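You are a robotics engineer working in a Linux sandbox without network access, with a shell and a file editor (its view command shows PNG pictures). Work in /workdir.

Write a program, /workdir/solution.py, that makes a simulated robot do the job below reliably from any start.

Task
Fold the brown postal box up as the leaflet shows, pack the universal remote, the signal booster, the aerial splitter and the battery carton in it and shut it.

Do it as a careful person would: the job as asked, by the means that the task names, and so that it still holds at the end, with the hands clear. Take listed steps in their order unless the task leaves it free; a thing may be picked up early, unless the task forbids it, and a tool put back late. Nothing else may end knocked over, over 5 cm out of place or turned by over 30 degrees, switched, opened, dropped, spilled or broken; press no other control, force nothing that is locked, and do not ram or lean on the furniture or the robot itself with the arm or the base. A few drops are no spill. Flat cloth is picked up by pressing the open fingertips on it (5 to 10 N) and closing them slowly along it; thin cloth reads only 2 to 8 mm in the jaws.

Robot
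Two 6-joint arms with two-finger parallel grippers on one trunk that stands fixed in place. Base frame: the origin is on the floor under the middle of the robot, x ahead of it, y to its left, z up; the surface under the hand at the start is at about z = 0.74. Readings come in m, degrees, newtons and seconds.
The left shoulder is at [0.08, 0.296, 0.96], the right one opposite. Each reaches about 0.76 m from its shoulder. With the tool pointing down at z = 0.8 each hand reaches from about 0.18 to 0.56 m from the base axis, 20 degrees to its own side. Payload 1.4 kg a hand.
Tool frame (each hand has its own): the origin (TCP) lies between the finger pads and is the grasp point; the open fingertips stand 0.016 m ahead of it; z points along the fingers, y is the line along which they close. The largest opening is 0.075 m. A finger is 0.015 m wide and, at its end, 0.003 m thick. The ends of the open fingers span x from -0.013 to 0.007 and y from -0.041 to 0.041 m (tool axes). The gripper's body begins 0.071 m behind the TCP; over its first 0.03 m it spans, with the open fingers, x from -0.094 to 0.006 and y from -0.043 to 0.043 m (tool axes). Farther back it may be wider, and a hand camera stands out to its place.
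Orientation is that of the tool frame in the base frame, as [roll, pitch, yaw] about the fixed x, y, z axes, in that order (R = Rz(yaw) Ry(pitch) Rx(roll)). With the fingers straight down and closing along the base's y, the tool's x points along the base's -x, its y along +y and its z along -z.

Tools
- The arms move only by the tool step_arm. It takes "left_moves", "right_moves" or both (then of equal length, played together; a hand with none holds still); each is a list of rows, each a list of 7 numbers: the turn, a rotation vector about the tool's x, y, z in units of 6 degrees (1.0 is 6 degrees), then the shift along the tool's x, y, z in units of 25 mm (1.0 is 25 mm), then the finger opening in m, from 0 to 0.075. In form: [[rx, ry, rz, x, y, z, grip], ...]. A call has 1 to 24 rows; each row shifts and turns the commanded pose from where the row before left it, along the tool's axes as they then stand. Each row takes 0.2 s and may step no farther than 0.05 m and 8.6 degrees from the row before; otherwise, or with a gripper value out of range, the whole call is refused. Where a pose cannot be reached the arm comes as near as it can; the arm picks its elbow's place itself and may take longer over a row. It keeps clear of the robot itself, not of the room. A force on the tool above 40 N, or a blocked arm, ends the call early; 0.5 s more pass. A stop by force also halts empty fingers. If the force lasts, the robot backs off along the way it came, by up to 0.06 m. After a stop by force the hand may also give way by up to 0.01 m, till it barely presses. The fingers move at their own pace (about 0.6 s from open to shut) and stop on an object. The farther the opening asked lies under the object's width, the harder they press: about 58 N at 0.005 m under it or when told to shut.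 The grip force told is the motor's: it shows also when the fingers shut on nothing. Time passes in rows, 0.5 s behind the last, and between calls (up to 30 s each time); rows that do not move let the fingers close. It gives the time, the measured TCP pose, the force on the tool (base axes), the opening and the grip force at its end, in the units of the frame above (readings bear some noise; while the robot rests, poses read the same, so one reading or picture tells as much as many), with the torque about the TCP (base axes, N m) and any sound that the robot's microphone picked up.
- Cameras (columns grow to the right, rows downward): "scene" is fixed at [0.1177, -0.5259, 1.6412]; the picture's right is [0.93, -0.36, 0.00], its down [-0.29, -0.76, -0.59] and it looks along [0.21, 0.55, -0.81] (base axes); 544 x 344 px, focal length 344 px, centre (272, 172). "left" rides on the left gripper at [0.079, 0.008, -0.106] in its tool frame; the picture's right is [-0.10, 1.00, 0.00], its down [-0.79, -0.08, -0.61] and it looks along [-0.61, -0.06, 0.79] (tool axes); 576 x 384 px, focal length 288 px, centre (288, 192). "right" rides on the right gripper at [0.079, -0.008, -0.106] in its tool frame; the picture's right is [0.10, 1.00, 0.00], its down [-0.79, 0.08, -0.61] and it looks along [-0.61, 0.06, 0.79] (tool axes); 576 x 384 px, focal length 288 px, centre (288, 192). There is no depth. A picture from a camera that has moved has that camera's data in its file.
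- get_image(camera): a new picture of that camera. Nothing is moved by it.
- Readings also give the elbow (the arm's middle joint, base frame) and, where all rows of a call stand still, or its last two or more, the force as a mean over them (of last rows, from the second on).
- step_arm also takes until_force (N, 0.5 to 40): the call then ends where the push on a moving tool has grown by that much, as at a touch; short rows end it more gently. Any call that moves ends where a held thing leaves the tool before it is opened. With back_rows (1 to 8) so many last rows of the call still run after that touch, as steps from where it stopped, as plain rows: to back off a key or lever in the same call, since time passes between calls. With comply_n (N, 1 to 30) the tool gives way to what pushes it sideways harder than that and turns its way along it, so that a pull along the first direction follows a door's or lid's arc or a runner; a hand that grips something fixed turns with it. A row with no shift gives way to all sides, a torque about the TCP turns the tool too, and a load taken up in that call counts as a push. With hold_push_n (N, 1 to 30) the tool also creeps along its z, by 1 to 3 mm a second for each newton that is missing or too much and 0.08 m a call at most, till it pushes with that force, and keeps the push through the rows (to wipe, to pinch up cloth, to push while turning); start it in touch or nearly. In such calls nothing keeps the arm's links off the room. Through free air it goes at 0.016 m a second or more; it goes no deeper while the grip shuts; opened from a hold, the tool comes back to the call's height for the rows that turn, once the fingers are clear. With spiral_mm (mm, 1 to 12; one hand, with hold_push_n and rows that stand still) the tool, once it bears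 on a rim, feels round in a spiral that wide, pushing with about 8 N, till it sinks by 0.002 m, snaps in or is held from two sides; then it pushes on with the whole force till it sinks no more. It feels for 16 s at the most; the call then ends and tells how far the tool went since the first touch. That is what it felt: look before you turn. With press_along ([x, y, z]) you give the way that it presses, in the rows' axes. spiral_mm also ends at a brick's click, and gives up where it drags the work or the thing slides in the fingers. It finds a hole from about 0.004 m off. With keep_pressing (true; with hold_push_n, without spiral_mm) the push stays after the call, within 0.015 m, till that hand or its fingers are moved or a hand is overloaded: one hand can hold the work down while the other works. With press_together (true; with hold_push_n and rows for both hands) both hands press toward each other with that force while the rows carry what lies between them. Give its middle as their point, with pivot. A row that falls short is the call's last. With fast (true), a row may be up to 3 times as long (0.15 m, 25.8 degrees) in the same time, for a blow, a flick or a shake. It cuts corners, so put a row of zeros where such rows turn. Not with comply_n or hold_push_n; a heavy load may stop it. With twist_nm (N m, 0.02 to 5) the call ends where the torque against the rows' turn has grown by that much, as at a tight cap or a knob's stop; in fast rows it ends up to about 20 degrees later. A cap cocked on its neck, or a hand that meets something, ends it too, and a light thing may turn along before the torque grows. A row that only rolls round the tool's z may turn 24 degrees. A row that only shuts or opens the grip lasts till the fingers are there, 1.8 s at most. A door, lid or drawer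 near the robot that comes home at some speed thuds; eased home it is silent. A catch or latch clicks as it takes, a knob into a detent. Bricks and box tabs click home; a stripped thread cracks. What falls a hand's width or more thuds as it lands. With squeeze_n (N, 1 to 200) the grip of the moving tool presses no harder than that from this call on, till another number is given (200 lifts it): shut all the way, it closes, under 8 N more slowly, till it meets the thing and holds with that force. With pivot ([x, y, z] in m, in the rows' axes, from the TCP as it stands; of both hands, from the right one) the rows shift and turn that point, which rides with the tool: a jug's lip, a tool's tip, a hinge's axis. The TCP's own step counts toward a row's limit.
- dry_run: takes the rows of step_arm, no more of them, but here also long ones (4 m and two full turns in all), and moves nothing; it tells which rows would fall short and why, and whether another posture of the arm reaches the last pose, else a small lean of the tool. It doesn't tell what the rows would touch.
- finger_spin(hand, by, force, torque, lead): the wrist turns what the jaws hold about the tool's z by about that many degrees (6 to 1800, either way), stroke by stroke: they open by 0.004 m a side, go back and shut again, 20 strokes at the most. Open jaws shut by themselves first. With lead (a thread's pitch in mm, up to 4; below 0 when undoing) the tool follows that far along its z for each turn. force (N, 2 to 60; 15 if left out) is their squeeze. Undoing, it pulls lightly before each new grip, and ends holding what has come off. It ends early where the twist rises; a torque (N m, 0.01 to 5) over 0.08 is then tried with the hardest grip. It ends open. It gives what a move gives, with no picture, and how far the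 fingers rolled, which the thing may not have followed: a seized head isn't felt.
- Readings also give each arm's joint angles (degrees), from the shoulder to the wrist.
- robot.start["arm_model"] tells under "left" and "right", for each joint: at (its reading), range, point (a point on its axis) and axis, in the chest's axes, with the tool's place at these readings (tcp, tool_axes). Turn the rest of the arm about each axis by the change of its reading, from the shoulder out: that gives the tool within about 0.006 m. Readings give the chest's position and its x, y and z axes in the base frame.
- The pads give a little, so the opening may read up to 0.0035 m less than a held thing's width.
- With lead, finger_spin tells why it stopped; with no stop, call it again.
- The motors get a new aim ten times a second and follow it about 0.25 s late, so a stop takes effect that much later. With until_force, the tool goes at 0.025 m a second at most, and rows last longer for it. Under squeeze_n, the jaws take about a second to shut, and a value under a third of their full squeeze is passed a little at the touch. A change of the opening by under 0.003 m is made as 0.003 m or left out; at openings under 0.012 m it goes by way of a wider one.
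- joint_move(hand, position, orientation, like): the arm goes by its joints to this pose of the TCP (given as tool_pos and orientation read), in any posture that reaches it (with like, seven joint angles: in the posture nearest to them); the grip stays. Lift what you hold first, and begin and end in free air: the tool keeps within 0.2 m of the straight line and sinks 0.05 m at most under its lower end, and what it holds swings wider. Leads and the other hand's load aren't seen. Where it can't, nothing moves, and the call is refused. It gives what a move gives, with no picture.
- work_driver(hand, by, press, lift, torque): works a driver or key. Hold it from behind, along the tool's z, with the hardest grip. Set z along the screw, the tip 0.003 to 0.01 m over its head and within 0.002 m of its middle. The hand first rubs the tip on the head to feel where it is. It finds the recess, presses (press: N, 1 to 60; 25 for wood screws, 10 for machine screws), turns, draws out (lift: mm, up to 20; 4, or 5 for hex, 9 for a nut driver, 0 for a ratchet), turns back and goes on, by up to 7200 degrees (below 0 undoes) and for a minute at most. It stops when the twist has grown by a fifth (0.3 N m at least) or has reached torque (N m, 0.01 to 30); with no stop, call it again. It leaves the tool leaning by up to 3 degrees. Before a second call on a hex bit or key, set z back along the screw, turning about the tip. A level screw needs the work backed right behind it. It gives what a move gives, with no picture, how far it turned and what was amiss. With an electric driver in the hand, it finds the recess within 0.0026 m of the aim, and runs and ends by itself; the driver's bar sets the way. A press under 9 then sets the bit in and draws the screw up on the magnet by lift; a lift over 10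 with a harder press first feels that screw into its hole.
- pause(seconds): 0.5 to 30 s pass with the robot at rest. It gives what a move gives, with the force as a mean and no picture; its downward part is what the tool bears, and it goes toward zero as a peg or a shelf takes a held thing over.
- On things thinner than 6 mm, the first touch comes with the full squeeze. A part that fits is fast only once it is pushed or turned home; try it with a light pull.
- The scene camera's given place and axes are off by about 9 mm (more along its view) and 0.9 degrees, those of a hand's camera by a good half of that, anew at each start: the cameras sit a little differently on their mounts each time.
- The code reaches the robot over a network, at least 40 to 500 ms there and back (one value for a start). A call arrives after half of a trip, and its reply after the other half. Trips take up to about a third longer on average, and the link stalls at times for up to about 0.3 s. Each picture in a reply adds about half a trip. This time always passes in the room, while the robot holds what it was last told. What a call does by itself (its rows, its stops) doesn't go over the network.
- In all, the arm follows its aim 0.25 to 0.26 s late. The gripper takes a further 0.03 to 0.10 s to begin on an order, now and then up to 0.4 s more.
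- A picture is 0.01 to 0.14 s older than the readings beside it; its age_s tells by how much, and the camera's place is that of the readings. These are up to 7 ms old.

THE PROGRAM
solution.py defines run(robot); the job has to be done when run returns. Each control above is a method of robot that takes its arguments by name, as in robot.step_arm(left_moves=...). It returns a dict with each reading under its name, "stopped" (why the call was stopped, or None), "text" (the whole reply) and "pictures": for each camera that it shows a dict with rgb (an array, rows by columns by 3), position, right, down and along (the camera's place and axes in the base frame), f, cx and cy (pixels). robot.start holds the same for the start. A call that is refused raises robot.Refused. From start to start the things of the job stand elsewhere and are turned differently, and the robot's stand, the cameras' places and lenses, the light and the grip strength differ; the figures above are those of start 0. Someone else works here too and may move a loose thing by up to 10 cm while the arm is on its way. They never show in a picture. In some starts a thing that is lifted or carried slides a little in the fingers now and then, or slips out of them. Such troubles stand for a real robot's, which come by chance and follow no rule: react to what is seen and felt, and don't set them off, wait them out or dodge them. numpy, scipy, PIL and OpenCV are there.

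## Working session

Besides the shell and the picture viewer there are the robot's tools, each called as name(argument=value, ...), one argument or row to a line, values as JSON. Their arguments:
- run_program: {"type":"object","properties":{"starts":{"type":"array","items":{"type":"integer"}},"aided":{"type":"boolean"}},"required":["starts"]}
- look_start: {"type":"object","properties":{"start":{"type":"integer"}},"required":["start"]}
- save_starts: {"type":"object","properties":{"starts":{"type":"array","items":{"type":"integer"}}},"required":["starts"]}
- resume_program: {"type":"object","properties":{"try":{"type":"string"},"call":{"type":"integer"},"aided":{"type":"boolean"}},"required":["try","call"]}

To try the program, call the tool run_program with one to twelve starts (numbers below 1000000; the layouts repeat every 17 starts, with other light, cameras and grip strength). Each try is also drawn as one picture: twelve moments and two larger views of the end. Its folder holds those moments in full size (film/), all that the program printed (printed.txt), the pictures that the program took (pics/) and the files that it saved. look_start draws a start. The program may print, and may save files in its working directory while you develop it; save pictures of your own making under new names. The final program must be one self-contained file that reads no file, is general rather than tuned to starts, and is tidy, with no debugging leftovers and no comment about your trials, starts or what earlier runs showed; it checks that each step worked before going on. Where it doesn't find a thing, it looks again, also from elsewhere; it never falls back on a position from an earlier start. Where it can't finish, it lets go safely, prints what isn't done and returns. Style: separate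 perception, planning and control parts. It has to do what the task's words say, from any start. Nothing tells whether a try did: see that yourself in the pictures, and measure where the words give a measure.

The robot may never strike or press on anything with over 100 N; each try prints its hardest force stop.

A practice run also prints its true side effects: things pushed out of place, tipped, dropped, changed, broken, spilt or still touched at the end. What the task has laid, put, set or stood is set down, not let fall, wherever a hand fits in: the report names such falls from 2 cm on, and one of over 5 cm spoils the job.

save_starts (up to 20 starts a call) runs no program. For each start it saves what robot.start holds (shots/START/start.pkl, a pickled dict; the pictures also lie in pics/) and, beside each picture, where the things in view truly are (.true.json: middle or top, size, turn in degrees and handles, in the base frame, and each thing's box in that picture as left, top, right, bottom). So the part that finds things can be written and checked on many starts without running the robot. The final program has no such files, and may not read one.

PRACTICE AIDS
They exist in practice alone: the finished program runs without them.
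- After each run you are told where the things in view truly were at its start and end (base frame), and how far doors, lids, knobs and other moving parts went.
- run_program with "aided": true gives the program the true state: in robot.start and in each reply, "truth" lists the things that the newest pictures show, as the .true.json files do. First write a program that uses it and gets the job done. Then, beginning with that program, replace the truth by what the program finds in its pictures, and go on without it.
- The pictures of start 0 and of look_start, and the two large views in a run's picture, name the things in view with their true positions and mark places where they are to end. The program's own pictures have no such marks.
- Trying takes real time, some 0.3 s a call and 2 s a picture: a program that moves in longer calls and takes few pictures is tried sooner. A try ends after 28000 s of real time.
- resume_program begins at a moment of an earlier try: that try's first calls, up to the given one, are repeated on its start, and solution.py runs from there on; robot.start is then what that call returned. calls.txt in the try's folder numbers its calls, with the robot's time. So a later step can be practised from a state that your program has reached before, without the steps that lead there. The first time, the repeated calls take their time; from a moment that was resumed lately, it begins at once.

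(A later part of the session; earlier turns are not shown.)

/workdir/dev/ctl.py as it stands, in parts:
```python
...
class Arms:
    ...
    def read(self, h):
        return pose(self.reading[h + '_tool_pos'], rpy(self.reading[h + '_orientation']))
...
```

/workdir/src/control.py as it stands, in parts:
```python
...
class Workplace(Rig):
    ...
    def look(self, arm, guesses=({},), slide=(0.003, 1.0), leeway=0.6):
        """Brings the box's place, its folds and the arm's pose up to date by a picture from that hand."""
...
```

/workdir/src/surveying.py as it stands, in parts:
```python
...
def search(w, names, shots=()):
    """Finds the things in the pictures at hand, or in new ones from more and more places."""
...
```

```bash
cd /workdir && W=200 tmp/lg 104_start77 418 490 | cut -c1-190 | awk 'NR<=48'; echo; W=170 tmp/lg 104_start204 72 84 | cut -c1-170
```

```text
 [418] t682 stand_by/reach 11 r p[283.9 -346.8 203] F[3 -0 1] o75.0 
 [419] t684 carry_out/shut_lid 9 l p[380.5 130.4 114.2] F[-2 0 2] o0.0 
 [420] LOOK l sup 174 ag 2 shift [-0.1 0.3 1.2] dbox [-0.5 1.9] be [-0.3 0.8] 0.4 | true rim=91 front=89 inner=88 fear-=90 side+=90 side-=90 bear+=88 bear-=90 flap=66 | off {}
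 [421] t686 shut_lid/press 2 l p[377.9 128.6 76.5] F[0 -0 1] o0.0 
 [422] t688 shut_lid/press 7 l p[379.5 128.9 63.5] F[-1 2 15] o0.0 
 [423] t691 shut_lid/swing_lid 14 r p[286.3 -208.3 81.9] F[1 -0 2] o39.8 
 [424] LOOK r sup 160 ag 5 shift [0.2 -0.4 0] dbox [0.2 -0.2] be [-0.1 0.6] 0.0 | true rim=91 front=89 inner=88 wing+=93 fear+=90 fear-=90 flap=66 side+=90 side-=90 | off {}
 [425] t694 shut_lid/swing_lid 7 r p[284.4 -207.1 30.3] F[-2 -1 3] o2.1 G50 
 [426] t697 shut_lid/swing_lid 11 r p[289.6 -134 139.7] F[-2 -4 0] o2.1 G50 
 [427] t700 shut_lid/swing_lid 13 r p[287.5 -190.9 79.6] F[2 2 -1] o40.2 
 [428] t702 shut_lid/swing_lid 5 r p[290.9 -189 169.1] F[-0 -0 -2] o40.2 
 [429] t705 shut_lid/sweep_lid 14 r p[380.7 -292.5 151.9] F[-4 2 -0] o0.0 
 [430] t710 shut_lid/sweep_lid 24 r p[379.2 -32.2 134.3] F[-4 -2 1] o0.0 
 [431] t712 shut_lid/sweep_lid 4 r p[377.3 7.7 106.8] F[-5 -4 2] o0.0 
 [432] t715 carry_out/shut_lid 11 l p[382.3 151.9 179.8] F[1 0 -3] o50.2 
 [433] LOOK l sup 155 ag 0 shift [-0.1 -2.8 0.4] dbox [0.8 -7.3] be [-0.1 6.3] -0.1 | true lid=46 flap=66 back=90 wing+=91 wing-=97 bear+=90 bear-=90 rim=91 side+=90 side-=90 | off {}
 [434] t718 shut_lid/steady_lid 15 l p[377.2 113 119] F[3 -2 1] o49.3 
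 [435] t721 shut_lid/back_box 10 r p[380.9 -80.4 35.7] F[-0 -1 2] o0.0 
 [436] LOOK r sup 143 ag 0 shift [0.3 -1.8 0] dbox [0.5 -4.9] be [0.4 1.5] 0.2 | true flap=66 back=90 rim=91 lid=64 bear-=90 inner=88 front=89 fear-=90 wing+=91 wing-=97 | off {}
 [437] t724 shut_lid/back_box 12 r p[377.2 -44.5 9.4] F[-0 -1 23] o0.0 
 [438] t727 shut_lid/tuck_flap 10 l p[380.5 106.3 115.8] F[-3 3 3] o27.8 
 [439] t730 shut_lid/tuck_flap 11 l p[379.8 113.6 79.6] F[1 1 0] o23.4 G5 stopped in row 11 (left hand): the held thing left the tool; the commanded pose is now the measured one 
 [440] t731 shut_lid/tuck_flap 1 l p[379.7 113.3 79.4] F[4 2 -1] o23.2 G4 r p[375.9 -45.1 8.2] F[0 -1 27] o0.0 
 [441] t733 shut_lid/tuck_flap 8 l p[383.1 124.3 80.7] F[-3 0 2] o56.2 
 [442] t735 shut_lid/tuck_flap 8 l p[380.2 127.5 67.8] F[2 3 18] o56.2 
 [443] t737 shut_lid/tuck_flap 8 l p[379.9 130.8 148.3] F[0 0 -2] o56.2 
 [444] t740 carry_out/shut_lid 10 r p[383.4 -107.6 117] F[0 1 -2] o0.0 
 [445] t741 stand_by/rise 1 l p[377.6 131.3 148.4] F[5 -2 0] o56.2 
 [446] t742 stand_by/reach 6 l p[278.1 344.3 199.8] F[2 1 1] o56.2 
 [447] ANCHOR left [0.4 -1 -1.3]
 [448] t744 stand_by/rise 1 r p[381.4 -108.4 118.3] F[-4 -1 -0] o0.0 
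 [449] t746 stand_by/reach 7 r p[285.1 -345.6 200.6] F[3 0 1] o0.0 
 [450] ANCHOR right [0.8 0.3 -0.7]
 [451] t750 check_lid/look_over 13 r p[281.6 -3.3 221.6] F[1 2 2] o74.9 
 [452] LOOK r sup 351 ag 7 shift [-0.5 -1.1 -3.5] dbox [-0.3 -3.8] be [0.2 9.6] 0.6 | true wing+=91 lid=87 side+=90 back=87 flap=91 rim=91 inner=88 front=89 bear-=89 wing-=88 | off {'lid': 8
 [453] t753 stand_by/rise 1 r p[282.2 -1.3 223.2] F[-3 -4 -2] o74.9 
 [454] t756 stand_by/reach 10 r p[278.5 -348.5 203.9] F[2 0 1] o74.9 
TROUBLE shutting the lid: the lid does not stay shut [('shut_lid', 570)]
 [455] t757 free_hands/withdraw 3 l p[275.9 344.6 201.4] F[-2 0 -1] o68.2 r p[279.3 -349.8 203.6] F[3 0 0] o74.9 
 [456] t758 free_hands/rise 1 l p[276.1 344.6 201.3] F[-0 1 -0] o68.2 r p[278.8 -350.5 203.6] F[1 -0 -1] o74.9 
 [457] t761 look_closely/look_over 11 r p[280.7 -55.7 219.8] F[-4 -3 -1] o74.9 
 [458] LOOK r sup 304 ag 0 shift [-0.5 0.4 -0.5] dbox [-0.3 -8.8] be [-0 0.8] 0.9 | true bear+=89 wing+=91 lid=87 back=87 side+=90 bear-=89 flap=91 rim=91 inner=88 wing-=88 | off {'flap': 81
 [459] t764 stand_by/rise 1 r p[280.2 -54.9 220] F[0 1 1] o74.9 
 [460] t766 stand_by/reach 8 r p[279.1 -348.9 204.4] F[3 0 0] o74.9 
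 [461] t768 look_closely/look_over 10 l p[283.9 85.4 222.2] F[-2 3 -1] o75.0 
 [462] LOOK l sup 293 ag 2 shift [-0.1 0.2 -0.5] dbox [0.2 0.6] be [0.2 1.4] 0.8 | true wing+=91 lid=87 side+=90 rim=91 flap=91 bear+=89 inner=88 front=89 back=87 fear-=90 wing-=88 | off {'r
 [463] t772 stand_by/rise 1 l p[286.2 85.1 223.3] F[-3 1 -2] o75.0 
 [464] t774 stand_by/reach 7 l p[273.4 342.5 202.7] F[2 0 1] o75.0 

 [72] t128 far_side/raise_side 2 r p[316.9 -89.6 126.2] F[1 -1 2] o0.0 
 [73] t131 start/lift_edge 12 l p[449.7 94 94.3] F[-5 2 0] o74.9 
 [74] t132 start/lift_edge 4 l p[448.9 95.3 37.5] F[0 0 2] o74.9 
 [75] LOOK l sup 100 ag 0 shift [1.3 0.3 1.2] dbox [1.8 0] be [1.4 0.4] -0.5 | true | off {}
 [76] t134 start/lift_edge 3 l p[446.1 96.2 29] F[1 -1 0] o74.9 
 [77] LOOK l sup 95 ag 0 shift [0.6 0.6 0.1] dbox [1.2 0.6] be [2.6 0.9] -0.6 | true | off {}
 [78] t137 start/lift_edge 8 l p[447.2 95.8 16.8] F[-7 2 20] o74.4 
 [79] t138 start/lift_edge 3 l p[447.3 96.1 14.9] F[-9 0 29] o74.2 
 [80] t141 start/lift_edge 8 l p[443.8 94.7 18.2] F[2 -1 26] o64.8 G14 
 [81] t143 start/lift_edge 6 l p[437.7 94.1 29.3] F[1 -1 6] o57.6 stopped in row 6 (left hand): the force on the tool passed its limit at 40 N (the readings are from afte
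TROUBLE raising the far side: stopped in row 6 (left hand): the force on the tool passed its limit at 40 N (the readings are from after the stop); the commanded pose is n
 [82] t145 free_hands/withdraw 3 l p[442 94.2 32.2] F[1 -2 7] o69.4 r p[320 -85.7 126.9] F[-1 -0 -1] o0.0 
 [83] t146 free_hands/withdraw 6 l p[416.3 93 81.6] F[3 -2 -2] o69.6 
 [84] t148 free_hands/withdraw 6 r p[323 -116.8 174.2] F[-0 1 -2] o0.0 
```

```bash
cd /workdir && W=200 tmp/lg 104_start70 443 466 | cut -c1-190; echo; W=200 tmp/lg 104_start206 448 470 | cut -c1-190
```

```text
 [443] t753 shut_lid/sweep_lid 13 r p[422 -332.3 149.5] F[-4 2 0] o0.0 
 [444] t759 shut_lid/sweep_lid 24 r p[416.5 -99.5 171.2] F[-3 -2 1] o0.0 
 [445] t761 shut_lid/sweep_lid 7 r p[411.7 -22.8 119.3] F[-6 -4 3] o0.0 
 [446] t764 carry_out/shut_lid 11 l p[416.7 116.3 182.3] F[0 2 -2] o49.9 
 [447] LOOK l sup 191 ag 11 shift [-0.5 -0.6 1] dbox [-1.3 0] be [0.1 1.6] -0.9 | true lid=51 flap=64 wing+=91 back=90 wing-=97 bear+=90 rim=90 bear-=90 side+=90 inner=89 | off {'bear+': 85}
 [448] t768 shut_lid/steady_lid 16 l p[417.4 64.5 123] F[4 -2 1] o49.1 
 [449] t770 shut_lid/back_box 10 r p[420.9 -113.6 42.7] F[-1 -0 2] o0.0 
 [450] LOOK r sup 102 ag 0 shift [-0 -0.7 -0.2] dbox [-0.1 -1.9] be [-0 -0.3] -0.8 | true flap=64 back=90 rim=90 lid=64 bear+=90 bear-=90 inner=89 front=89 fear+=90 fear-=90 wing+=91 | off {
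 [451] t774 shut_lid/back_box 12 r p[419.3 -81.2 15.4] F[1 -1 20] o0.0 
 [452] t776 shut_lid/tuck_flap 10 l p[417 59 120.1] F[-6 4 2] o27.7 
 [453] t779 shut_lid/tuck_flap 11 l p[419.2 64.2 84.3] F[-1 2 1] o24.6 G5 
 [454] t781 shut_lid/tuck_flap 8 l p[422.3 75 83.6] F[-4 1 2] o55.4 
 [455] t784 shut_lid/tuck_flap 8 l p[420.2 78.2 70.1] F[2 1 11] o58.5 
 [456] t786 shut_lid/tuck_flap 8 l p[419.1 81.5 151.4] F[0 0 -2] o58.5 
 [457] t788 carry_out/shut_lid 10 r p[425.2 -147.6 126.4] F[4 1 -2] o0.0 
 [458] t790 stand_by/rise 1 l p[415.9 82.2 151.6] F[4 -2 0] o58.5 
 [459] t792 stand_by/reach 8 l p[295 348.9 199.2] F[2 1 1] o58.5 
 [460] t792 stand_by/rise 1 r p[426.8 -146 129.4] F[-5 -1 -0] o0.0 
 [461] t794 stand_by/reach 6 r p[309.4 -343.2 200.3] F[1 1 1] o0.0 
 [462] t798 check_lid/look_over 12 r p[317 -25.9 223.2] F[-4 -4 -2] o74.9 
 [463] LOOK r sup 310 ag 1 shift [0.1 -0.2 -0.1] dbox [-2.1 -0.3] be [-1.1 0.4] -0.5 | true wing+=91 lid=87 side+=90 bear+=89 back=87 fear+=90 flap=90 rim=90 inner=89 front=89 bear-=89 | off
 [464] t800 stand_by/rise 1 r p[318.9 -24.1 225.4] F[-3 -2 -2] o74.9 
 [465] t803 stand_by/reach 9 r p[305.5 -344.6 201.4] F[3 -1 1] o74.9 
TROUBLE shutting the lid: the lid does not stay shut [('shut_lid', 570)]
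 [466] t804 free_hands/withdraw 3 l p[293.3 350.6 200.1] F[-3 -1 -1] o70.6 r p[306.4 -346.3 201.7] F[3 -0 1] o74.9 

 [448] t824 shut_lid/sweep_lid 13 r p[411.7 -321.4 150.3] F[-5 2 0] o0.0 
 [449] t829 shut_lid/sweep_lid 24 r p[406 -88.1 172.9] F[-0 -0 1] o0.0 
 [450] t832 shut_lid/sweep_lid 7 r p[403.3 -12.1 120.3] F[-5 -3 2] o0.0 
 [451] t834 carry_out/shut_lid 11 l p[412.5 131.2 179.5] F[1 1 -3] o49.7 
 [452] LOOK l sup 192 ag 0 shift [-0.2 -0.1 1.3] dbox [-0.6 1.4] be [-0.8 0.5] -0.7 | true lid=50 flap=68 wing+=90 back=90 wing-=98 bear+=90 rim=91 bear-=90 side+=90 inner=88 | off {}
 [453] t839 shut_lid/steady_lid 16 l p[411.6 77.2 120.5] F[3 -3 -0] o46.9 
 [454] t842 shut_lid/back_box 10 r p[410.5 -103.8 44.7] F[0 -1 2] o0.0 
 [455] LOOK r sup 102 ag 0 shift [0 -0.6 -0] dbox [0.1 -1.9] be [-0.7 -1.3] -0.6 | true flap=68 back=90 rim=91 lid=65 bear+=90 bear-=90 front=89 fear-=90 wing+=90 wing-=98 | off {}
 [456] t845 shut_lid/back_box 12 r p[409.2 -70.2 15.5] F[1 -1 20] o0.0 
 [457] t848 shut_lid/tuck_flap 10 l p[413 70.7 118.5] F[-0 2 3] o27.7 
 [458] t851 shut_lid/tuck_flap 11 l p[414.4 78 81.5] F[1 2 -0] o24.6 G4 
 [459] t854 shut_lid/tuck_flap 8 l p[417.5 87 81.5] F[-3 1 3] o55.9 
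 [460] t856 shut_lid/tuck_flap 8 l p[413.9 100 59.9] F[0 0 2] o58.7 
 [461] t858 shut_lid/tuck_flap 8 l p[416.1 97.6 147.4] F[1 -1 -2] o58.7 
 [462] t861 carry_out/shut_lid 10 r p[415.8 -136.6 126.9] F[1 2 -2] o0.0 
 [463] t862 stand_by/rise 1 l p[412.2 101.1 145.3] F[5 -2 -0] o58.7 
 [464] t864 stand_by/reach 8 l p[295 352.2 199] F[3 -1 0] o58.7 
 [465] t865 stand_by/rise 1 r p[412.8 -136.9 128.4] F[5 1 -0] o0.0 
 [466] t867 stand_by/reach 6 r p[309.3 -344.3 199.6] F[2 -1 0] o0.0 
 [467] t870 check_lid/look_over 12 r p[305.3 -16.6 222.8] F[-4 -3 0] o74.8 
 [468] LOOK r sup 343 ag 5 shift [-0.2 -0.7 -2] dbox [-0.6 -4.7] be [-0.4 3.9] -0.5 | true wing+=90 bear+=90 side+=90 lid=93 back=89 rim=91 flap=88 inner=88 front=89 bear-=90 | off {'lid': 8
 [469] t874 stand_by/rise 1 r p[301.8 -17.6 222.4] F[4 3 0] o74.8 
 [470] t876 stand_by/reach 9 r p[302.9 -344.4 201.4] F[4 1 1] o74.8 
== [470] t876 16 shutting the lid: box(405,13,-91) flap=88 wing+=90 lid=93 fear+=90 bear+=90 back=89 wing-=88 inner=88 side+=90 rim=91 front=89 bear-=90 side-=89 fear-=90 mote[-2 -30 12]/-2 
```

```bash
cd /workdir && W=200 tmp/lg 104_start77 465 490 | cut -c1-150; cat tmp/piccall.py; python tmp/piccall.py 104_start77 430 465; python tmp/piccall.py 104_start70 445 480; sed -n 1,75p src/models.py | tail -62
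```

```text
 [465] t776 carry_out/shut_lid 8 l p[379.3 149.4 113.1] F[-3 0 1] o0.0 
 [466] LOOK l sup 207 ag 0 shift [-0.1 0.1 0.1] dbox [0.4 0.2] be [0.6 1.6] 0.8 | true rim=91 flap=91 front=89 inner=88 lid=87 fear-=90 wing+=91 wing-
 [467] t777 shut_lid/press 2 l p[377.2 149.5 77.5] F[0 0 2] o0.0 
 [468] t779 shut_lid/press 7 l p[378 150 65.8] F[-3 0 14] o0.0 
 [469] t781 shut_lid/sweep_lid 7 r p[379.9 -268.6 152] F[1 1 1] o0.0 
 [470] t785 shut_lid/sweep_lid 16 r p[379.4 29.4 103.6] F[-4 -2 1] o0.0 
 [471] t788 carry_out/shut_lid 11 l p[379.3 174.4 181.5] F[-1 0 -2] o50.1 
 [472] LOOK l sup 207 ag 0 shift [0.4 0.3 -1.4] dbox [1.8 -1.1] be [2.4 0.5] 0.8 | true lid=87 back=87 flap=91 bear+=89 wing+=91 bear-=89 wing-=88 rim
 [473] t792 shut_lid/steady_lid 16 l p[375.9 127.5 121.1] F[4 -1 -0] o49.1 
 [474] t794 shut_lid/back_box 10 r p[377.6 -65 36.7] F[0 0 2] o0.0 
 [475] LOOK r sup 171 ag 0 shift [-1.2 0.1 1.2] dbox [-3.4 -1.8] be [-0.9 -1.4] 0.9 | true back=87 rim=91 flap=91 bear-=89 inner=88 front=89 lid=87 fe
 [476] t798 shut_lid/back_box 12 r p[380.2 -31.6 9] F[0 -2 25] o0.0 
 [477] t800 shut_lid/tuck_flap 10 l p[382.7 113.9 119.6] F[-0 0 2] o27.2 
 [478] t803 shut_lid/tuck_flap 11 l p[381.7 120.9 83.3] F[1 -1 -1] o24.2 
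 [479] t805 shut_lid/tuck_flap 8 l p[380.3 143.3 80.9] F[-4 1 0] o55.7 
 [480] t807 shut_lid/tuck_flap 8 l p[378.8 149.6 61] F[0 -0 2] o58.7 
 [481] t810 shut_lid/tuck_flap 8 l p[382.6 145.5 149.8] F[0 -1 -3] o58.7 
 [482] t812 carry_out/shut_lid 10 r p[386.9 -95.5 116.7] F[0 1 -2] o0.0 
 [483] t813 stand_by/rise 1 l p[380.7 146.3 150.5] F[0 0 0] o58.7 
 [484] t815 stand_by/reach 6 l p[278 341.5 201.6] F[3 1 1] o58.7 
 [485] t815 stand_by/rise 1 r p[384.3 -96.7 117.2] F[-0 1 0] o0.0 
 [486] t818 stand_by/reach 7 r p[284.7 -346.4 201.9] F[3 -0 0] o0.0 
 [487] t821 check_lid/look_over 13 r p[281.2 -3.7 221.1] F[-4 -4 -2] o74.6 
 [488] LOOK r sup 336 ag 4 shift [-0.6 -0.3 -3.5] dbox [2.1 -1] be [1.2 5.7] -0.2 | true wing+=91 side+=90 lid=93 back=87 rim=91 flap=87 inner=88 fron
 [489] t824 stand_by/rise 1 r p[279.8 -3.3 220.7] F[2 3 2] o74.6 
 [490] t826 stand_by/reach 10 r p[278.4 -350.6 203.5] F[3 1 1] o74.6 
== [490] t826 16 shutting the lid: box(391,60,-90) flap=87 wing+=91 fear+=90 lid=93 side+=90 inner=88 rim=91 bear+=89 front=89 wing-=88 back=87 bear-=
import sys,glob,os
d=f'/workdir/runs/{sys.argv[1]}'
p=sorted((os.path.basename(f)[:-4] for f in glob.glob(d+'/pics/*.png')),key=lambda s:int(s.split('_')[0]))[3:]
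c=[l.split()[0] for l in open(d+'/calls.txt') if 'get_image' in l]
print(len(p),len(c),' '.join(f'{a}={b}' for a,b in zip(p,c) if int(sys.argv[2])<=int(a.split('_')[0])<=int(sys.argv[3])))
96 96 431_right=385 434_right=388 439_right=393 445_right=399 448_right=402 452_right=405 457_right=410 463_right=416
98 98 445_right=398 448_right=401 456_right=409 464_right=416 467_right=419 472_right=424 478_right=430
OPEN = 0.075
TIP = vec(z=0.016)                                          # the end of the shut fingers in the tool frame


def shoulder(hand):
    return vec(0.06, 0.3 * SIDE[hand], 0.96)


def forward(hand, q):
    """The tool's pose for six joint angles."""
    s = SIDE[hand]
    base = rot(EZ, -s * q[0])
    wrist = base @ rot(EY, q[1] + q[2] + q[3])
    R = wrist @ rot(EX, -s * (q[4] - 90)) @ rot(EZ, -s * q[5])
    arm = 0.02 * EX + UPPER_ARM * rot(EY, q[1])[:, 2] + FOREARM * rot(EY, q[1] + q[2] - FOREARM_BEND)[:, 2]
    return pose(shoulder(hand) + base @ arm + WRIST * wrist[:, 2] + HAND * R[:, 2] + HAND_OFFSET * R[:, 0], R)


def inverse(hand, T):
    """The elbow-up joint angles for a tool pose, or None where it is too far."""
    s, R = SIDE[hand], T[:3, :3]
    knuckle = T[:3, 3] - HAND * R[:, 2] - HAND_OFFSET * R[:, 0] - shoulder(hand)
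    local = rot(EZ, -heading(knuckle)) @ R
    sideways = -np.degrees(np.arcsin(np.clip(local[1, 2], -1, 1)))
    pitch = np.degrees(np.arctan2(local[0, 2], local[2, 2])) % 360
    roll = heading(((rot(EY, pitch) @ rot(EX, sideways)).T @ local)[:, 0])
    up, out = knuckle[2] - WRIST * cos_sin(pitch)[0], np.hypot(*knuckle[:2]) - 0.02 - WRIST * cos_sin(pitch)[1]
    cosine = (out ** 2 + up ** 2 - UPPER_ARM ** 2 - FOREARM ** 2) / (2 * UPPER_ARM * FOREARM)
    if abs(cosine) > 1:
        return None
    bend = np.degrees(np.arccos(cosine))
    lean = heading((up, out)) - heading((UPPER_ARM + FOREARM * cosine, FOREARM * cos_sin(bend)[1]))
    elbow = bend + FOREARM_BEND
    return np.array([-s * heading(knuckle), lean, elbow, pitch - lean - elbow, 90 - s * sideways, -s * roll])


def joint_margin(hand, T):
    """How many degrees the joints stay from their limits at this pose."""
    q = inverse(hand, T)
    return -99.0 if q is None else min((q - JOINT_LIMITS[:, 0]).min(), (JOINT_LIMITS[:, 1] - q).min())


def jacobian(hand, q):
    T = forward(hand, q)
    moved = [forward(hand, q + 1e-3 * e) for e in np.eye(6)]
    return np.array([np.r_[U[:3, 3] - T[:3, 3], np.radians(log_rot(U[:3, :3] @ T[:3, :3].T))]
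                     for U in moved]).T / np.radians(1e-3)


def sag(hand, q):
    """By how many degrees the hand's weight bends each joint beyond its reading."""
    return JOINT_GIVE * (jacobian(hand, q).T @ np.r_[-EZ, np.cross(forward(hand, q)[:3, :3] @ HAND_MASS_CENTRE, -EZ)])


# The box frame has its origin under the middle of the floor, y toward the lid and x toward the robot, so it is
# left-handed where the lid lies to the robot's left. Places in it are given in mm. Panels marked + are the near ones.
CARD = 3.0


def blank_panels():
    """name: (parent, a point of its crease, the crease's axis, outline) on the flat blank, in m."""
    def both(half):
```

```bash
cd /workdir && python - <<'E'
import re,glob
for f in sorted(glob.glob('runs/08[258]_start*/log.txt')+glob.glob('runs/104_start*/log.txt')):
    L=open(f,errors='ignore').read().split('\n')
    T=[l for l in L if 'tuck_flap' in l]
    if not T: continue
    idx=[i for i,l in enumerate(L) if 'tuck_flap' in l and 'tuck_flap' not in L[i+1]]
    i=idx[0]; p=re.search(r'p\[(.*?)\] F\[(.*?)\]',L[i-1]); look=[l for l in L[i:] if 'LOOK' in l][0]
    st=[l for l in L[:i] if l.startswith('==')][-1]
    g=lambda k,s:(re.search(re.escape(k)+r'=(\d+)',s) or [0,'?'])[1]
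    tr=look.split('| off')[0]
    print(f.split('/')[1][4:].replace('start',''),'z',p[1].split()[2],'Fz',p[2].split()[2],'lid',g('lid',tr),'back',g(' back',tr),'| before: w+',g('wing+',st),'w-',g('wing-',st),'s+',g('side+',st),'s-',g('side-',st),'be',g('bear+',st),g('bear-',st),'flap',g('flap',st),'rim',g('rim',st),re.search(r'mote\[.*?\]/\S+',st)[0].replace('  ',' '))
E
```

```text
202 z 61. Fz 2. lid 91 back 87 | before: w+ 92 w- 98 s+ 90 s- 89 be 87 85 flap 66 rim 91 mote[ -1. -30.1 12. ]/-1
204 z 60.7 Fz 2. lid 93 back 88 | before: w+ 100 w- 98 s+ 90 s- 89 be 89 86 flap 65 rim 91 mote[ -0.6 -33.  12. ]/0
206 z 59.9 Fz 2. lid 93 back 89 | before: w+ 94 w- 98 s+ 90 s- 89 be 90 87 flap 68 rim 91 mote[ -3. -32. 12.]/-2
68 z 59.4 Fz 2. lid 93 back 88 | before: w+ 92 w- 98 s+ 90 s- 89 be 87 85 flap 68 rim 91 mote[ -2. -32. 12.]/0
70 z 70.1 Fz 11. lid 87 back 87 | before: w+ 94 w- 97 s+ 90 s- 89 be 87 88 flap 64 rim 90 mote[-11. -34. 12.]/-3
74 z 60.7 Fz 3. lid 92 back 88 | before: w+ 94 w- 98 s+ 90 s- 89 be 88 86 flap 66 rim 90 mote[ -1. -33. 12.]/1
75 z 59.3 Fz 2. lid 93 back 87 | before: w+ 94 w- 98 s+ 90 s- 90 be 88 90 flap 65 rim 89 mote[ 1. -33. 12.]/0
77 z 67.8 Fz 18. lid 87 back 87 | before: w+ 93 w- 97 s+ 90 s- 90 be 88 90 flap 66 rim 91 mote[ 0.4 -32.  12. ]/0
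```

```bash
cd /workdir && python tmp/piccall.py 104_start77 470 600; python tmp/piccall.py 104_start70 478 600; sed -n 75,110p src/models.py; ls runs/085_start75 | head; tail -5 runs/085_start75/log.txt | cut -c1-200
```

```text
96 96 471_right=424 481_left=433 484_right=436 501_right=452 507_right=458 511_left=462 516_left=466 522_left=472 525_right=475 539_right=488
98 98 478_right=430 482_left=434 487_right=438 496_left=447 499_right=450 513_right=463 519_right=469 523_left=473 528_left=477 534_left=483 537_right=486 551_right=499
    def both(half):
        return half + [(-x, y) for x, y in reversed(half)]

    panels = {
        'floor': (None, (0, 0), EX, both([(103, -81.7), (103, 81.6)])),
        'front': ('floor', (0, -81.7), -EX, both([(103, -130.7), (103, -81.7)])),
        'rim': ('front', (0, -130.7), -EX, both([(99, -137.5), (99, -130.7)])),
        'inner': ('rim', (0, -137.5), -EX,
                  both([(39, -185.3), (41, -188.3), (71, -188.3), (73, -185.3), (96.1, -185.3), (98.9, -137.5)])),
        'back': ('floor', (0, 81.6), EX, both([(103, 81.6), (103, 130.6)])),
        'lid': ('back', (0, 130.6), EX, both([(96.8, 130.6), (96.8, 283.5)])),
        'flap': ('lid', (0, 283.5), EX, both([(92.7, 283.5), (80.8, 325)])),
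    }
    for s, tag in ((1, '+'), (-1, '-')):
        for name, parent, (x, y), axis, outline in (
                ('side', 'floor', (101.5, 0), -s * EY, [(101.5, -78.3), (150.8, -78.3), (150.8, 78.3), (101.5, 78.3)]),
                ('front ear', 'side' + tag, (0, -78.3), -EX,
                 [(104, -139), (138.6, -139), (148.8, -118.7), (148.8, -78.3), (104, -78.3)]),
                ('back ear', 'side' + tag, (0, 78.3), EX,
                 [(104, 78.3), (149, 78.3), (149, 114.6), (138.9, 134.8), (104, 134.7)]),
                ('wing', 'lid', (96.8, 0), -s * EY,
                 [(96.8, 136), (112.6, 142.6), (125.5, 157.7), (138.4, 181.7), (138.4, 261.5), (96.8, 278.2)])):
            panels[name + tag] = (parent, (s * x, y), axis, [(s * u, v) for u, v in outline][::s])
    return {name: (parent, vec(*crease, CARD / 2) * MM, axis, np.array(outline) * MM)
            for name, (parent, crease, axis, outline) in panels.items()}


PANELS = blank_panels()
FLAT = dict.fromkeys(PANELS, 0.0)


def named(panel, s):
    return panel + ('+' if s > 0 else '-')


def panel_poses(folds):
calls.txt
film
film.png
log.txt
pics
printed.txt
shots.pkl
solution.py
states.pkl
  [543] t862 check_lid/look_over 12  r p[295.7 -37.5 221.3] F[ 0. -1.  0.] o74.8   
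  [544] LOOK r sup 345 ag 7 shift [-0.5 -0.1 -3.1] dbox [-0.7  2.9] boxerr [-0.   4.2] 0.4 | true wing+=90 side+=90 bear+=90 lid=93 back=88 fear+=90 rim=90 flap=86 inner=90 front=89 | off {'lid': 86, 
  [545] t865 stand_by/rise 1  r p[296.6 -38.  221. ] F[1. 1. 0.] o74.8   
  [546] t868 stand_by/reach 9  r p[ 286.3 -346.2  200.5] F[ 2. -1.  1.] o74.8   
== [546] t868 16 shutting the lid: box(398,-2,-90) wing+=90 bear+=90 flap=86 lid=93 back=88 fear+=90 inner=90 side+=90 rim=90 wing-=95 front=89 side-=89 fear-=90 bear-=90 mote[ -5. -31.  12.]/0 rton[2
```

```bash
cd /workdir && for f in runs/104_start*/log.txt runs/085_start*/log.txt; do grep -A1 "check_lid/look_over" $f | grep LOOK | sed -e 's/.*boxerr\(.*\)| true.*\( lid=[0-9]*\).*| off/\1 \2/' | tr '\n' ';' | cut -c1-200; echo " $(echo $f | cut -d/ -f2)"; done; python - <<'E'
import cv2,numpy as np
fs=['104_start77/pics/501_right','104_start77/pics/516_left','104_start77/pics/539_right','104_start70/pics/513_right','104_start70/pics/528_left','104_start70/pics/551_right']
im=[cv2.imread(f'/workdir/runs/{f}.png') for f in fs]
cv2.imwrite('/workdir/tmp/v.png',np.vstack([np.hstack(im[:3]),np.hstack(im[3:])]))
E
```

```text
 [ 0.2 -0. ] -0.1   lid=91 {'back ear-': 84};
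 104_start202
 [0.8 2.8] 0.0   lid=93 {'wing+': 98, 'lid': 74, 'back': 105, 'flap': 81};
 104_start204
 [-0.4  3.9] -0.5   lid=93 {'lid': 88, 'flap': 80};
 104_start206
 [-0.5  3.8] -0.2   lid=93 {'lid': 87, 'flap': 80};
 104_start68
 [-1.1  0.4] -0.5   lid=87 {'back ear+': 83, 'flap': 60}; [0.1 1.9] -0.3   lid=94 {'lid': 75, 'back': 104, 'rim': 85};
 104_start70
 [0.3 4.8] -0.7   lid=92 {'lid': 86, 'flap': 52};
 104_start74
 [0.1 4. ] 0.1   lid=93 {'lid': 87, 'flap': 50};
 104_start75
 [0.2 9.6] 0.6   lid=87 {'lid': 82, 'back': 93, 'flap': 80, 'front': 84, 'wing-': 96}; [1.2 5.7] -0.2   lid=93 {'lid': 88, 'rim': 85, 'flap': 80, 'wing-': 96};
 104_start77
 [-1.9  4.3] 0.0   lid=93 {'lid': 86, 'flap': 53};
 085_start73
 [0.1 5.9] -0.0   lid=94 {'lid': 86, 'flap': 53};
 085_start74
 [-0.   4.2] 0.4   lid=93 {'lid': 86, 'flap': 52};
 085_start75
 085_start76
 [0.3 6.8] 0.4   lid=94 {'lid': 86, 'flap': 51};
 085_start77
 [-2.4 -1.2] -0.3   lid=93 {'rim': 85, 'flap': 52};
 085_start78
 [-0.6  2. ] -0.9   lid=94 {'lid': 74, 'back': 104, 'flap': 81};
 085_start79
 [-2.7 -1. ] -0.1   lid=94 {'wing+': 97, 'flap': 80};
 085_start80
 [-0.3  1.2] 0.4   lid=94 {'back ear+': 84, 'lid': 88, 'flap': 53};
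 085_start81
 [-1.6  4.5] -0.4   lid=94 {'lid': 72, 'back': 105, 'flap': 68, 'front': 84};
 085_start82
```

View /workdir/tmp/v.png

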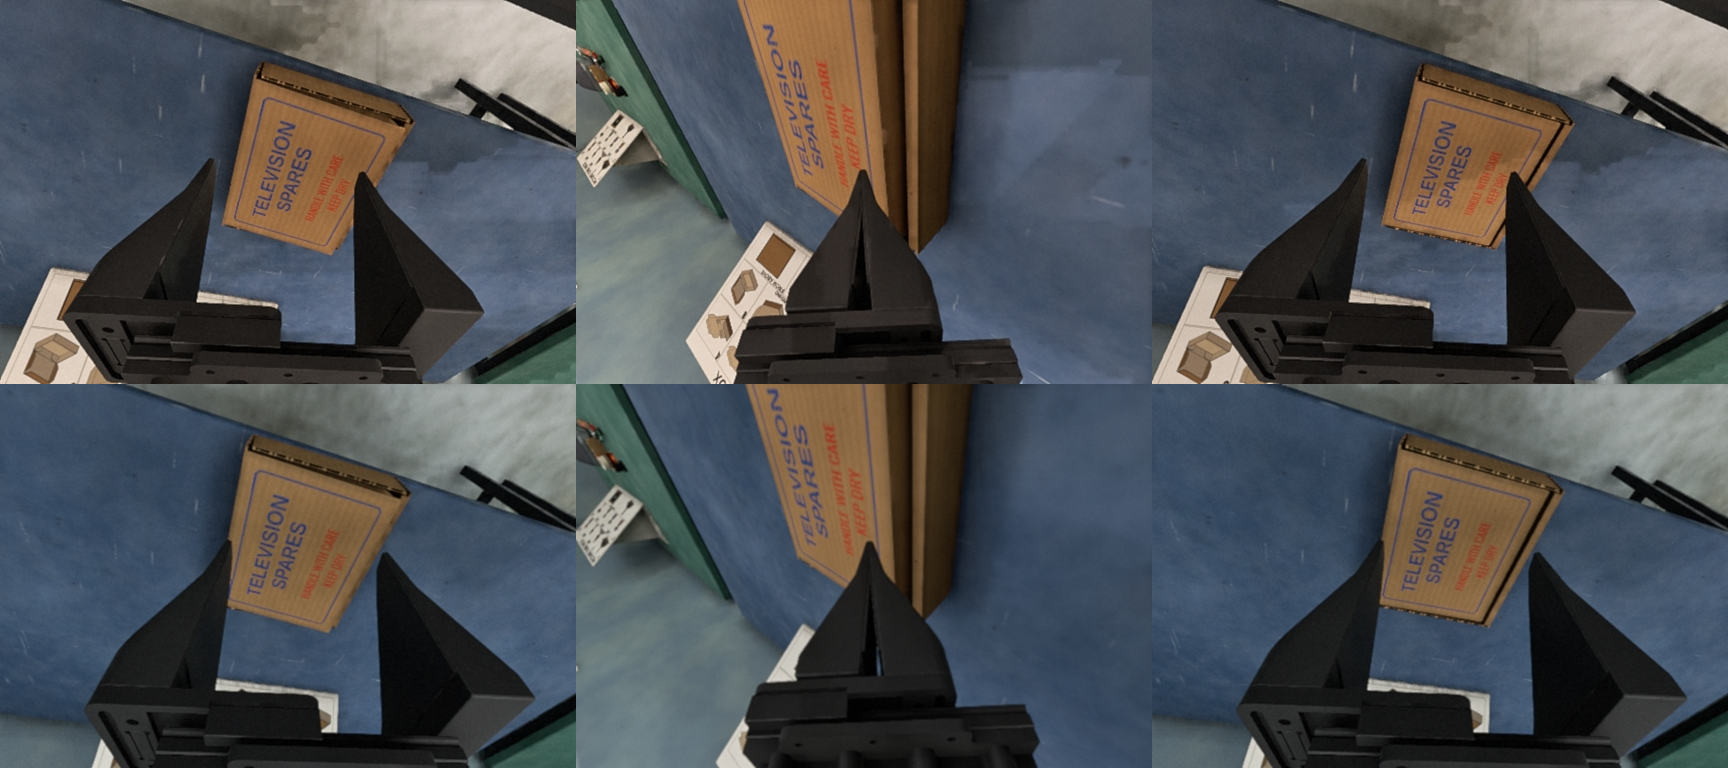

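```bash
cd /workdir && grep -n -A22 "^class Thing\|^THINGS" src/models.py | cut -c1-170 | head -48; grep -n -i "slot" src/planning.py src/handling.py | cut -c1-160; for f in runs/104_start*/log.txt runs/085_start*/log.txt runs/082_start*/log.txt; do a=$(grep "^== .* 15 " $f | tail -1); b=$(grep "^== .* 16 " $f | tail -1); [ -n "$b" ] && echo "$(echo $f | cut -d/ -f2 | sed s/_start/:/) $(echo $a | grep -o 'wing-=[0-9]*')>$(echo $b | grep -o 'wing-=[0-9]*' | cut -c7-) $(echo $a | grep -o 'ster\[[^]]*\]/[-0-9]*') $(echo $a | grep -o 'tter\[[^]]*\]/[-0-9]*') $(grep -c 'does not stay shut' $f)"; done
```

```text
134:class Thing:
135-    """A thing to pack. The jaws close along its y; `seen` is the part with its colour, `slot` its place in the box."""
136-
137-    def __init__(self, size, seen, squeeze, slot, nudge):
138-        self.size, self.seen, self.squeeze, self.slot, self.nudge = vec(*size) * MM, block(*seen), squeeze, slot, nudge
139-
140-
141:THINGS = {
142-    'universal remote': Thing((140, 41, 19), (135, 40, 0, 18), 25, (0, -31), 0),
143-    'battery carton': Thing((31, 54, 16), (31, 54, 0, 16), 8, (18.5, 29), 0),
144-    'signal booster': Thing((92, 46, 22), (74, 46, 0, 22), 25, (-43, 29), -6),
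145-    'aerial splitter': Thing((46, 48, 17), (20, 40, 16.5, 17), 25, (61, 25), 6),
146-}
src/planning.py:157:def slot(w, name, turn, aside=0.0):
src/planning.py:159:    x, y = THINGS[name].slot
src/planning.py:175:    place = slot(w, name, 0, THINGS[name].nudge)
src/handling.py:139:        return grasp.at(slot(w, name, grasp.turn, aside), height)
src/handling.py:146:    w.places[name] = slot(w, name, grasp.turn)
src/handling.py:160:        leaves_room = len(w.packed) == len(THINGS) - 1 or gap(w.places[name], slot(w, name, 0))[0] < 0.012
104:202 wing-=98>96 ster[-47.2 33.4 14. ]/-0 tter[60.2 25.1 11. ]/0 0
104:204 wing-=98>96 ster[-40.4 32.7 14. ]/0 tter[63.4 23.9 11. ]/0 0
104:206 wing-=98>88 ster[-50. 28. 14.]/-1 tter[63. 22. 11.]/0 0
104:68 wing-=98>96 ster[-43. 31. 14.]/-1 tter[60. 24. 11.]/0 0
104:70 wing-=97>88 ster[-52. 30. 14.]/0 tter[62. 20. 11.]/0 1
104:74 wing-=98>96 ster[-37. 31. 14.]/1 tter[60. 24. 11.]/0 0
104:75 wing-=98>88 ster[-50. 32. 14.]/0 tter[60. 23. 11.]/0 0
104:77 wing-=97>88 ster[-52.4 32.9 14. ]/-1 tter[61.4 21.9 11. ]/-1 1
085:73 wing-=97>95 ster[-48.5 31.9 14. ]/0 tter[58.5 27. 11. ]/-1 0
085:74 wing-=98>96 ster[-37.9 32.3 14. ]/1 tter[60.1 29.9 11. ]/0 0
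085:75 wing-=97>95 ster[-49.4 34.9 14. ]/-1 tter[60.5 27.9 11. ]/-1 0
085:76 wing-=98>98 ster[-49. 34. 14.]/-1 tter[56. 31. 11.]/0 0
085:77 wing-=97>96 ster[-47.4 33.8 14. ]/-1 tter[63.5 28.9 11. ]/0 0
085:78 wing-=98>97 ster[-39.7 26.1 14. ]/0 tter[61.5 27.8 11. ]/0 0
085:79 wing-=97>95 ster[-41.5 29.3 14. ]/2 tter[62.5 28.1 11. ]/0 0
085:80 wing-=98>96 ster[-49.9 31.8 14. ]/1 tter[62. 26.9 11. ]/-3 0
085:81 wing-=98>96 ster[-38.5 31.7 14. ]/0 tter[59.5 28. 11. ]/0 0
085:82 wing-=98>96 ster[-48. 33. 14.]/0 tter[59. 30. 11.]/0 0
082:63 wing-=97>95 ster[-46.5 31.8 14. ]/0 tter[60.5 28.9 11. ]/-1 0
082:64 wing-=97>96 ster[-41.5 29.7 14. ]/-1 tter[59.5 26. 11. ]/-1 0
082:65 wing-=97>96 ster[-48.6 34.2 14. ]/2 tter[59.5 31. 11. ]/0 0
082:66 wing-=98>96 ster[-46.2 33.4 14. ]/-1 tter[60.1 28.1 11. ]/-1 0
082:67 wing-=99>88 ster[-51.4 31.7 14. ]/1 tter[60.6 28.9 11. ]/0 0
082:68 wing-=98>96 ster[-39.4 33.7 14. ]/0 tter[60.5 29.9 11. ]/0 0
082:69 wing-=99>97 ster[-46. 32. 14.]/1 tter[62. 30. 11.]/1 0
082:71 wing-=98>96 ster[-39. 30. 14.]/1 tter[61. 28. 11.]/0 0
082:72 wing-=98>97 ster[-46.5 31.8 14. ]/1 tter[58.5 29. 11. ]/-1 0
```

```bash
cd /workdir && sed -n 95,171p src/handling.py; sed -n 150,200p src/planning.py; for r in 104_start70 104_start77 104_start74; do n=$(grep -n "^== .* 13 " runs/$r/log.txt | cut -d: -f1); m=$(grep -n "^== .* 14 " runs/$r/log.txt | cut -d: -f1); sed -n "$((n+1)),${m}p" runs/$r/log.txt | grep -E "SIGHT|LOOK|==" | sed -e 's/| true.*//' -e 's/fear.*mote/mote/' | cut -c1-170; done
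```

```text
    w.move({arm: Aim(grasp.at(goal, -0.001))}, step=0.01, rest=2)
    let_go(w, arm, THINGS[name].size[1] + 0.016)
    w.places[name] = goal
    w.move({arm: Aim(grasp.at(goal, CARRY))})


def fetch(w, name):
    """Draws a thing that no grasp fits to a better place with a shut finger."""
    arm = nearest_arm(w, w.places[name])
    plan = plan_fetch(w, arm, name)
    if plan is None:
        raise Trouble(f'the {name} is out of reach')
    T, shift, push = plan
    way, length = unit(shift), np.linalg.norm(shift) + 0.025
    reach(w, arm, Aim(shifted(T, vec(z=0.06)), 0))
    w.move({arm: [Aim(T), Aim(T, force=-push * EZ)]}, step=0.008, rest=2)
    drag = push * (0.4 * way - EZ)
    w.move({arm: [Aim(shifted(T, d * way), force=drag) for d in np.linspace(0.01, length, 12)]}, rest=1)
    w.move({arm: [Aim(shifted(T, vec(z=z) + (length - back) * way))
                  for back, z in ((0, 0), (0.005, 0.02), (0.005, 0.1))]})
    w.places[name] = shifted(w.places[name], shift)


def set_aside(w, name, zone):
    """Moves a thing to a free place outside the zone, from which it can be packed."""
    for _ in range(TRIES):
        locate(w, name)
        grasp = plan_grasp(w, name)
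        if grasp is None:
            fetch(w, name)
            continue
        goal = parking_place(w, name, grasp, zone)
        if goal is None:
            raise Trouble(f'there is no room to put the {name} aside')
        if pick_up(w, name, grasp):
            set_down(w, goal)
            return
    raise Trouble(f'cannot take hold of the {name}')


def put_in_box(w, name, grasp):
    arm, thing = grasp.arm, THINGS[name]

    def at(aside, height):
        return grasp.at(slot(w, name, grasp.turn, aside), height)

    carry(w, arm, at(thing.nudge, 0), CARRY)
    w.look(arm)
    way = ((thing.nudge, CARRY), (thing.nudge, 0.004), (-thing.nudge / 2, 0.002), (0, -0.001))
    w.move({arm: [Aim(at(*row)) for row in way]}, step=0.01, rest=2)
    let_go(w, arm, thing.size[1] + 0.005)
    w.places[name] = slot(w, name, grasp.turn)
    w.move({arm: [Aim(at(0, 0.03)), Aim(at(0, 0.06))]}, step=0.012)
    w.move({arm: Aim(at(0, 0.1), OPEN)}, rest=2)
    seen = sight(w, arm, name)
    if seen is None or not in_box(w, name, seen.place):
        raise Trouble(f'the {name} is not seen to lie in the box')
    w.places[name] = seen.place
    w.packed.append(name)


def pack(w, name):
    for _ in range(TRIES):
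        locate(w, name)
        grasp = plan_grasp(w, name, packing_tilts(w, name))
        leaves_room = len(w.packed) == len(THINGS) - 1 or gap(w.places[name], slot(w, name, 0))[0] < 0.012
        if in_box(w, name, w.places[name]) and (grasp is None or leaves_room):
            w.packed.append(name)
            return
        if grasp is None and plan_grasp(w, name) is None:
            fetch(w, name)
        elif grasp is None:
            set_aside(w, name, work_zone(w.box))
        elif pick_up(w, name, grasp):
            put_in_box(w, name, grasp)
            return
    raise Trouble(f'cannot take hold of the {name}')

    def at(self, place, back=0.0):
        x = place[:3, :3] @ rot(EZ, self.turn + self.askew)[:, 0]
        R = tool(x, -x, self.tilt)
        return pose(place[:3, 3] + vec(z=0.004 + back) - R @ TIP, R)


def slot(w, name, turn, aside=0.0):
    """The thing's place in the box, turned so that the tool's x points toward the robot there."""
    x, y = THINGS[name].slot
    return pose(apply(w.box, vec(x + aside, y, CARD) * MM), rot(EZ, heading(w.box[:, 0]) - turn))


def on_card(w, place):
    return clearance(card_solids(w.box, w.folds), place[:3, 3]) < 0.004


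def in_box(w, name, place):
    """Whether the thing lies between the walls."""
    corners = apply(inv(w.box) @ place, THINGS[name].seen)[:, :2] / MM
    return bool(((corners > (-100, -75)) & (corners < (100, 83))).all())


def packing_tilts(w, name):
    """The tilts at which the hand fits between the walls and stays clear of the robot."""
    place = slot(w, name, 0, THINGS[name].nudge)
    return [tilt for tilt in TILTS
            if 5 <= tilt <= 25 and clearance(TRUNK, hand_points(Grasp(None, 0, 0, tilt, 0).at(place), 0)) > 0.006]


def plan_grasp(w, name, tilts=TILTS):
    """The least awkward grasp that is within reach and clear of all else, or None."""
    solids, best = obstacles(w, name), (np.inf, None)
    place, width = w.places[name], THINGS[name].size[1]
    room = 0.001 if on_card(w, place) else 0.006
    options = product(w.arms.values(), (0, 180), (0, -10, 10, -20, 20), tilts, (OPEN, width + 0.014))
    for arm, turn, askew, tilt, opening in options:
        cost = abs(askew) + abs(tilt - 15) / 3 + 10 * (opening < OPEN) + 30 * abs(place[1, 3] - shoulder(arm.name)[1])
        if cost >= best[0] or askew and opening < OPEN:
            continue
        grasp = Grasp(arm, turn, askew, tilt, opening)
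        margin = min(joint_margin(arm.name, grasp.at(place, back)) for back in (0, 0.07))
        if margin > 6 and all(clearance(solids, hand_points(grasp.at(place, up), opening)) > room for up in (0, 0.02)):
            best = min(best, (cost + max(0, 20 - margin), grasp), key=lambda option: option[0])
    return best[1]


def parking_place(w, name, grasp, zone):
    """The nearest free place on the table from which the same hand can pack the thing, or None."""
    s, here = SIDE[grasp.arm.name], w.places[name][:2, 3]
    others = [thing_solid(other, place) for other, place in w.places.items() if other != name]
  [384] SIGHT r signal booster q59.4 ov0.93 sh1.00 moved [-2.  -2.8] err [-0.9  0.9]
  [387] SIGHT r signal booster q81.8 ov0.94 sh1.00 moved [0.6 0.9] err [-0.3  1.9]
  [392] LOOK r sup 104 ag 0 shift [ 0.7 -0.5  1. ] dbox [ 1.9 -0.9] boxerr [ 0.1 -1.3] -0.2 
  [398] SIGHT r signal booster q63.6 ov0.92 sh1.00 moved [7.3 0.8] err [-1.9  3. ]
== [398] t662 14 packing the signal booster: box(408,-1,-91) flap=64 wing+=94 mote[ -9. -30.  12.]/0 rton[16. 30. 11.]/0 ster[-52.  30.  14.]/0
  [385] SIGHT r signal booster q48.5 ov0.90 sh1.00 moved [-3.1 -1.8] err [-1.8  3.1]
  [388] SIGHT r signal booster q70.0 ov0.92 sh1.00 moved [-0.2  0.8] err [-2.   3.9]
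  [393] LOOK r sup 112 ag 0 shift [ 0.2 -0.  -0. ] dbox [0.6 0.3] boxerr [-0.  1.] -0.0 
  [399] SIGHT r signal booster q56.8 ov0.90 sh1.00 moved [ 9.4 -1. ] err [-0.   1.9]
== [399] t649 14 packing the signal booster: box(392,32,-90) flap=66 wing+=93 mote[  0.4 -32.   12. ]/0 rton[19.5 27.7 11. ]/-1 ster[-52.4  32.9  14. ]/-1
  [415] SIGHT r signal booster q58.5 ov0.94 sh1.00 moved [-1.9 -1.7] err [ 4.5 -1.6]
  [418] SIGHT r signal booster q73.5 ov0.92 sh1.00 moved [ 0.3 -0.4] err [ 4.9 -2. ]
  [423] LOOK r sup 108 ag 0 shift [ 0.3 -0.   0.9] dbox [0.8 0.4] boxerr [-0.4 -0. ] 0.0 
  [429] SIGHT r signal booster q62.1 ov0.91 sh1.00 moved [-1.1  0.5] err [5.3 2.5]
== [429] t755 14 packing the signal booster: box(393,42,-91) mote[ -1. -33.  12.]/1 rton[21. 29. 11.]/1 ster[-37.  31.  14.]/1
```

```bash
cd /workdir && sed -n 1,94p src/handling.py
```

```text
from surveying import *

# ======================================================================================================================
# Steps: moving and packing the things
# ======================================================================================================================

CARRY = 0.068
TRIES = 8


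def nearest_arm(w, place):
    return w.arms['left' if place[1, 3] > 0 else 'right']


def sight(w, arm, name):
    """A sighting of a thing from where the hand is, turned the way round in which it was last known, or None."""
    seen = find_thing(w.shoot(arm), name, arm.hidden, TABLE + CARD * MM * on_card(w, w.places[name]))
    if seen is not None and seen.place[:, 0] @ w.places[name][:, 0] < 0:
        seen.place = seen.place @ pose(vec(), rot(EZ, 180))
    return seen


def locate(w, name):
    """Looks at a thing from close by, searching for it if it is not where it was."""
    for height, turn in ((0.13, 0), (0.17, 25), (0.13, -25), (0.2, 0)):
        if name not in w.places:
            search(w, [name])
        arm = nearest_arm(w, w.places[name])
        stand_by(w, w.other(arm))
        w.rise(arm)
        reach(w, arm, Aim(viewpoint(arm, w.places[name], height, turn), OPEN), rest=3)
        seen = sight(w, arm, name)
        if seen is None:
            del w.places[name]
            continue
        w.places[name] = seen.place
        if seen.overlap > (0.8 if seen.quality > 10 else 0.6) and seen.share > 0.6:
            return
    if name not in w.places:
        raise Trouble(f'cannot see the {name} from close by')


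def let_go(w, arm, opening):
    """Opens the jaws under the gentle squeeze, and only then lifts that limit."""
    w.carrying, held = None, arm.opening
    for wider in (0.005, 0.009, 0.014):
        w.play({arm: [(arm.commanded, max(opening, held + wider))] * 4})
        if arm.opening > min(held + 0.002, OPEN - 0.002):
            break
    w.play({arm: [(arm.commanded, arm.grip)]}, squeeze_n=200)


def pick_up(w, name, grasp):
    """Returns whether the thing was where it had been seen and is now held."""
    arm, thing, place = grasp.arm, THINGS[name], w.places[name]
    stand_by(w, w.other(arm))
    reach(w, arm, Aim(grasp.at(place, 0.09), OPEN))
    w.move({arm: Aim(grasp.at(place, 0.045))}, rest=3)
    seen = sight(w, arm, name)
    if seen is None:
        return False
    if gap(seen.place, place)[0] > 0.015 or gap(seen.place, place)[1] > 12:
        w.places[name] = seen.place
        return False
    if seen.share > 0.7 and seen.overlap > 0.85:
        place = seen.place
    w.move({arm: [Aim(grasp.at(place, 0.03), grasp.opening), Aim(grasp.at(place))]}, step=0.01, rest=2)
    w.move({arm: Aim(grasp.at(place), 0)}, rest=3, squeeze_n=thing.squeeze)
    if not -0.006 < arm.opening - thing.size[1] < 0.004:
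        let_go(w, arm, grasp.opening)
        return False
    w.carrying, w.grasp, w.places[name] = name, grasp, place
    w.move({arm: Aim(grasp.at(place, 0.015))}, step=0.01)
    grasp.askew = 0
    return True


def holds(w):
    return w.grasp.arm.opening > THINGS[w.carrying].size[1] - 0.007


def carry(w, arm, goal, height):
    """Carries the held thing at a height to above a tool pose, straight in and out where that is far off."""
    start = arm.pose()
    way = [start, drawn_in(arm, start), drawn_in(arm, goal), goal] if gap(start, goal)[0] > 0.15 else [start, goal]
    w.move({arm: [Aim(shifted(T, vec(z=goal[2, 3] + height - T[2, 3]))) for T in way]}, step=0.035, rest=2)
    if not holds(w):
        raise Trouble(f'the {w.carrying} slipped out of the fingers')


def set_down(w, goal):
    """Carries the held thing to a place on the table and leaves it there."""
    name, grasp, arm = w.carrying, w.grasp, w.grasp.arm
    carry(w, arm, grasp.at(goal), 0.035 if w.folds == FLAT else CARRY)
```

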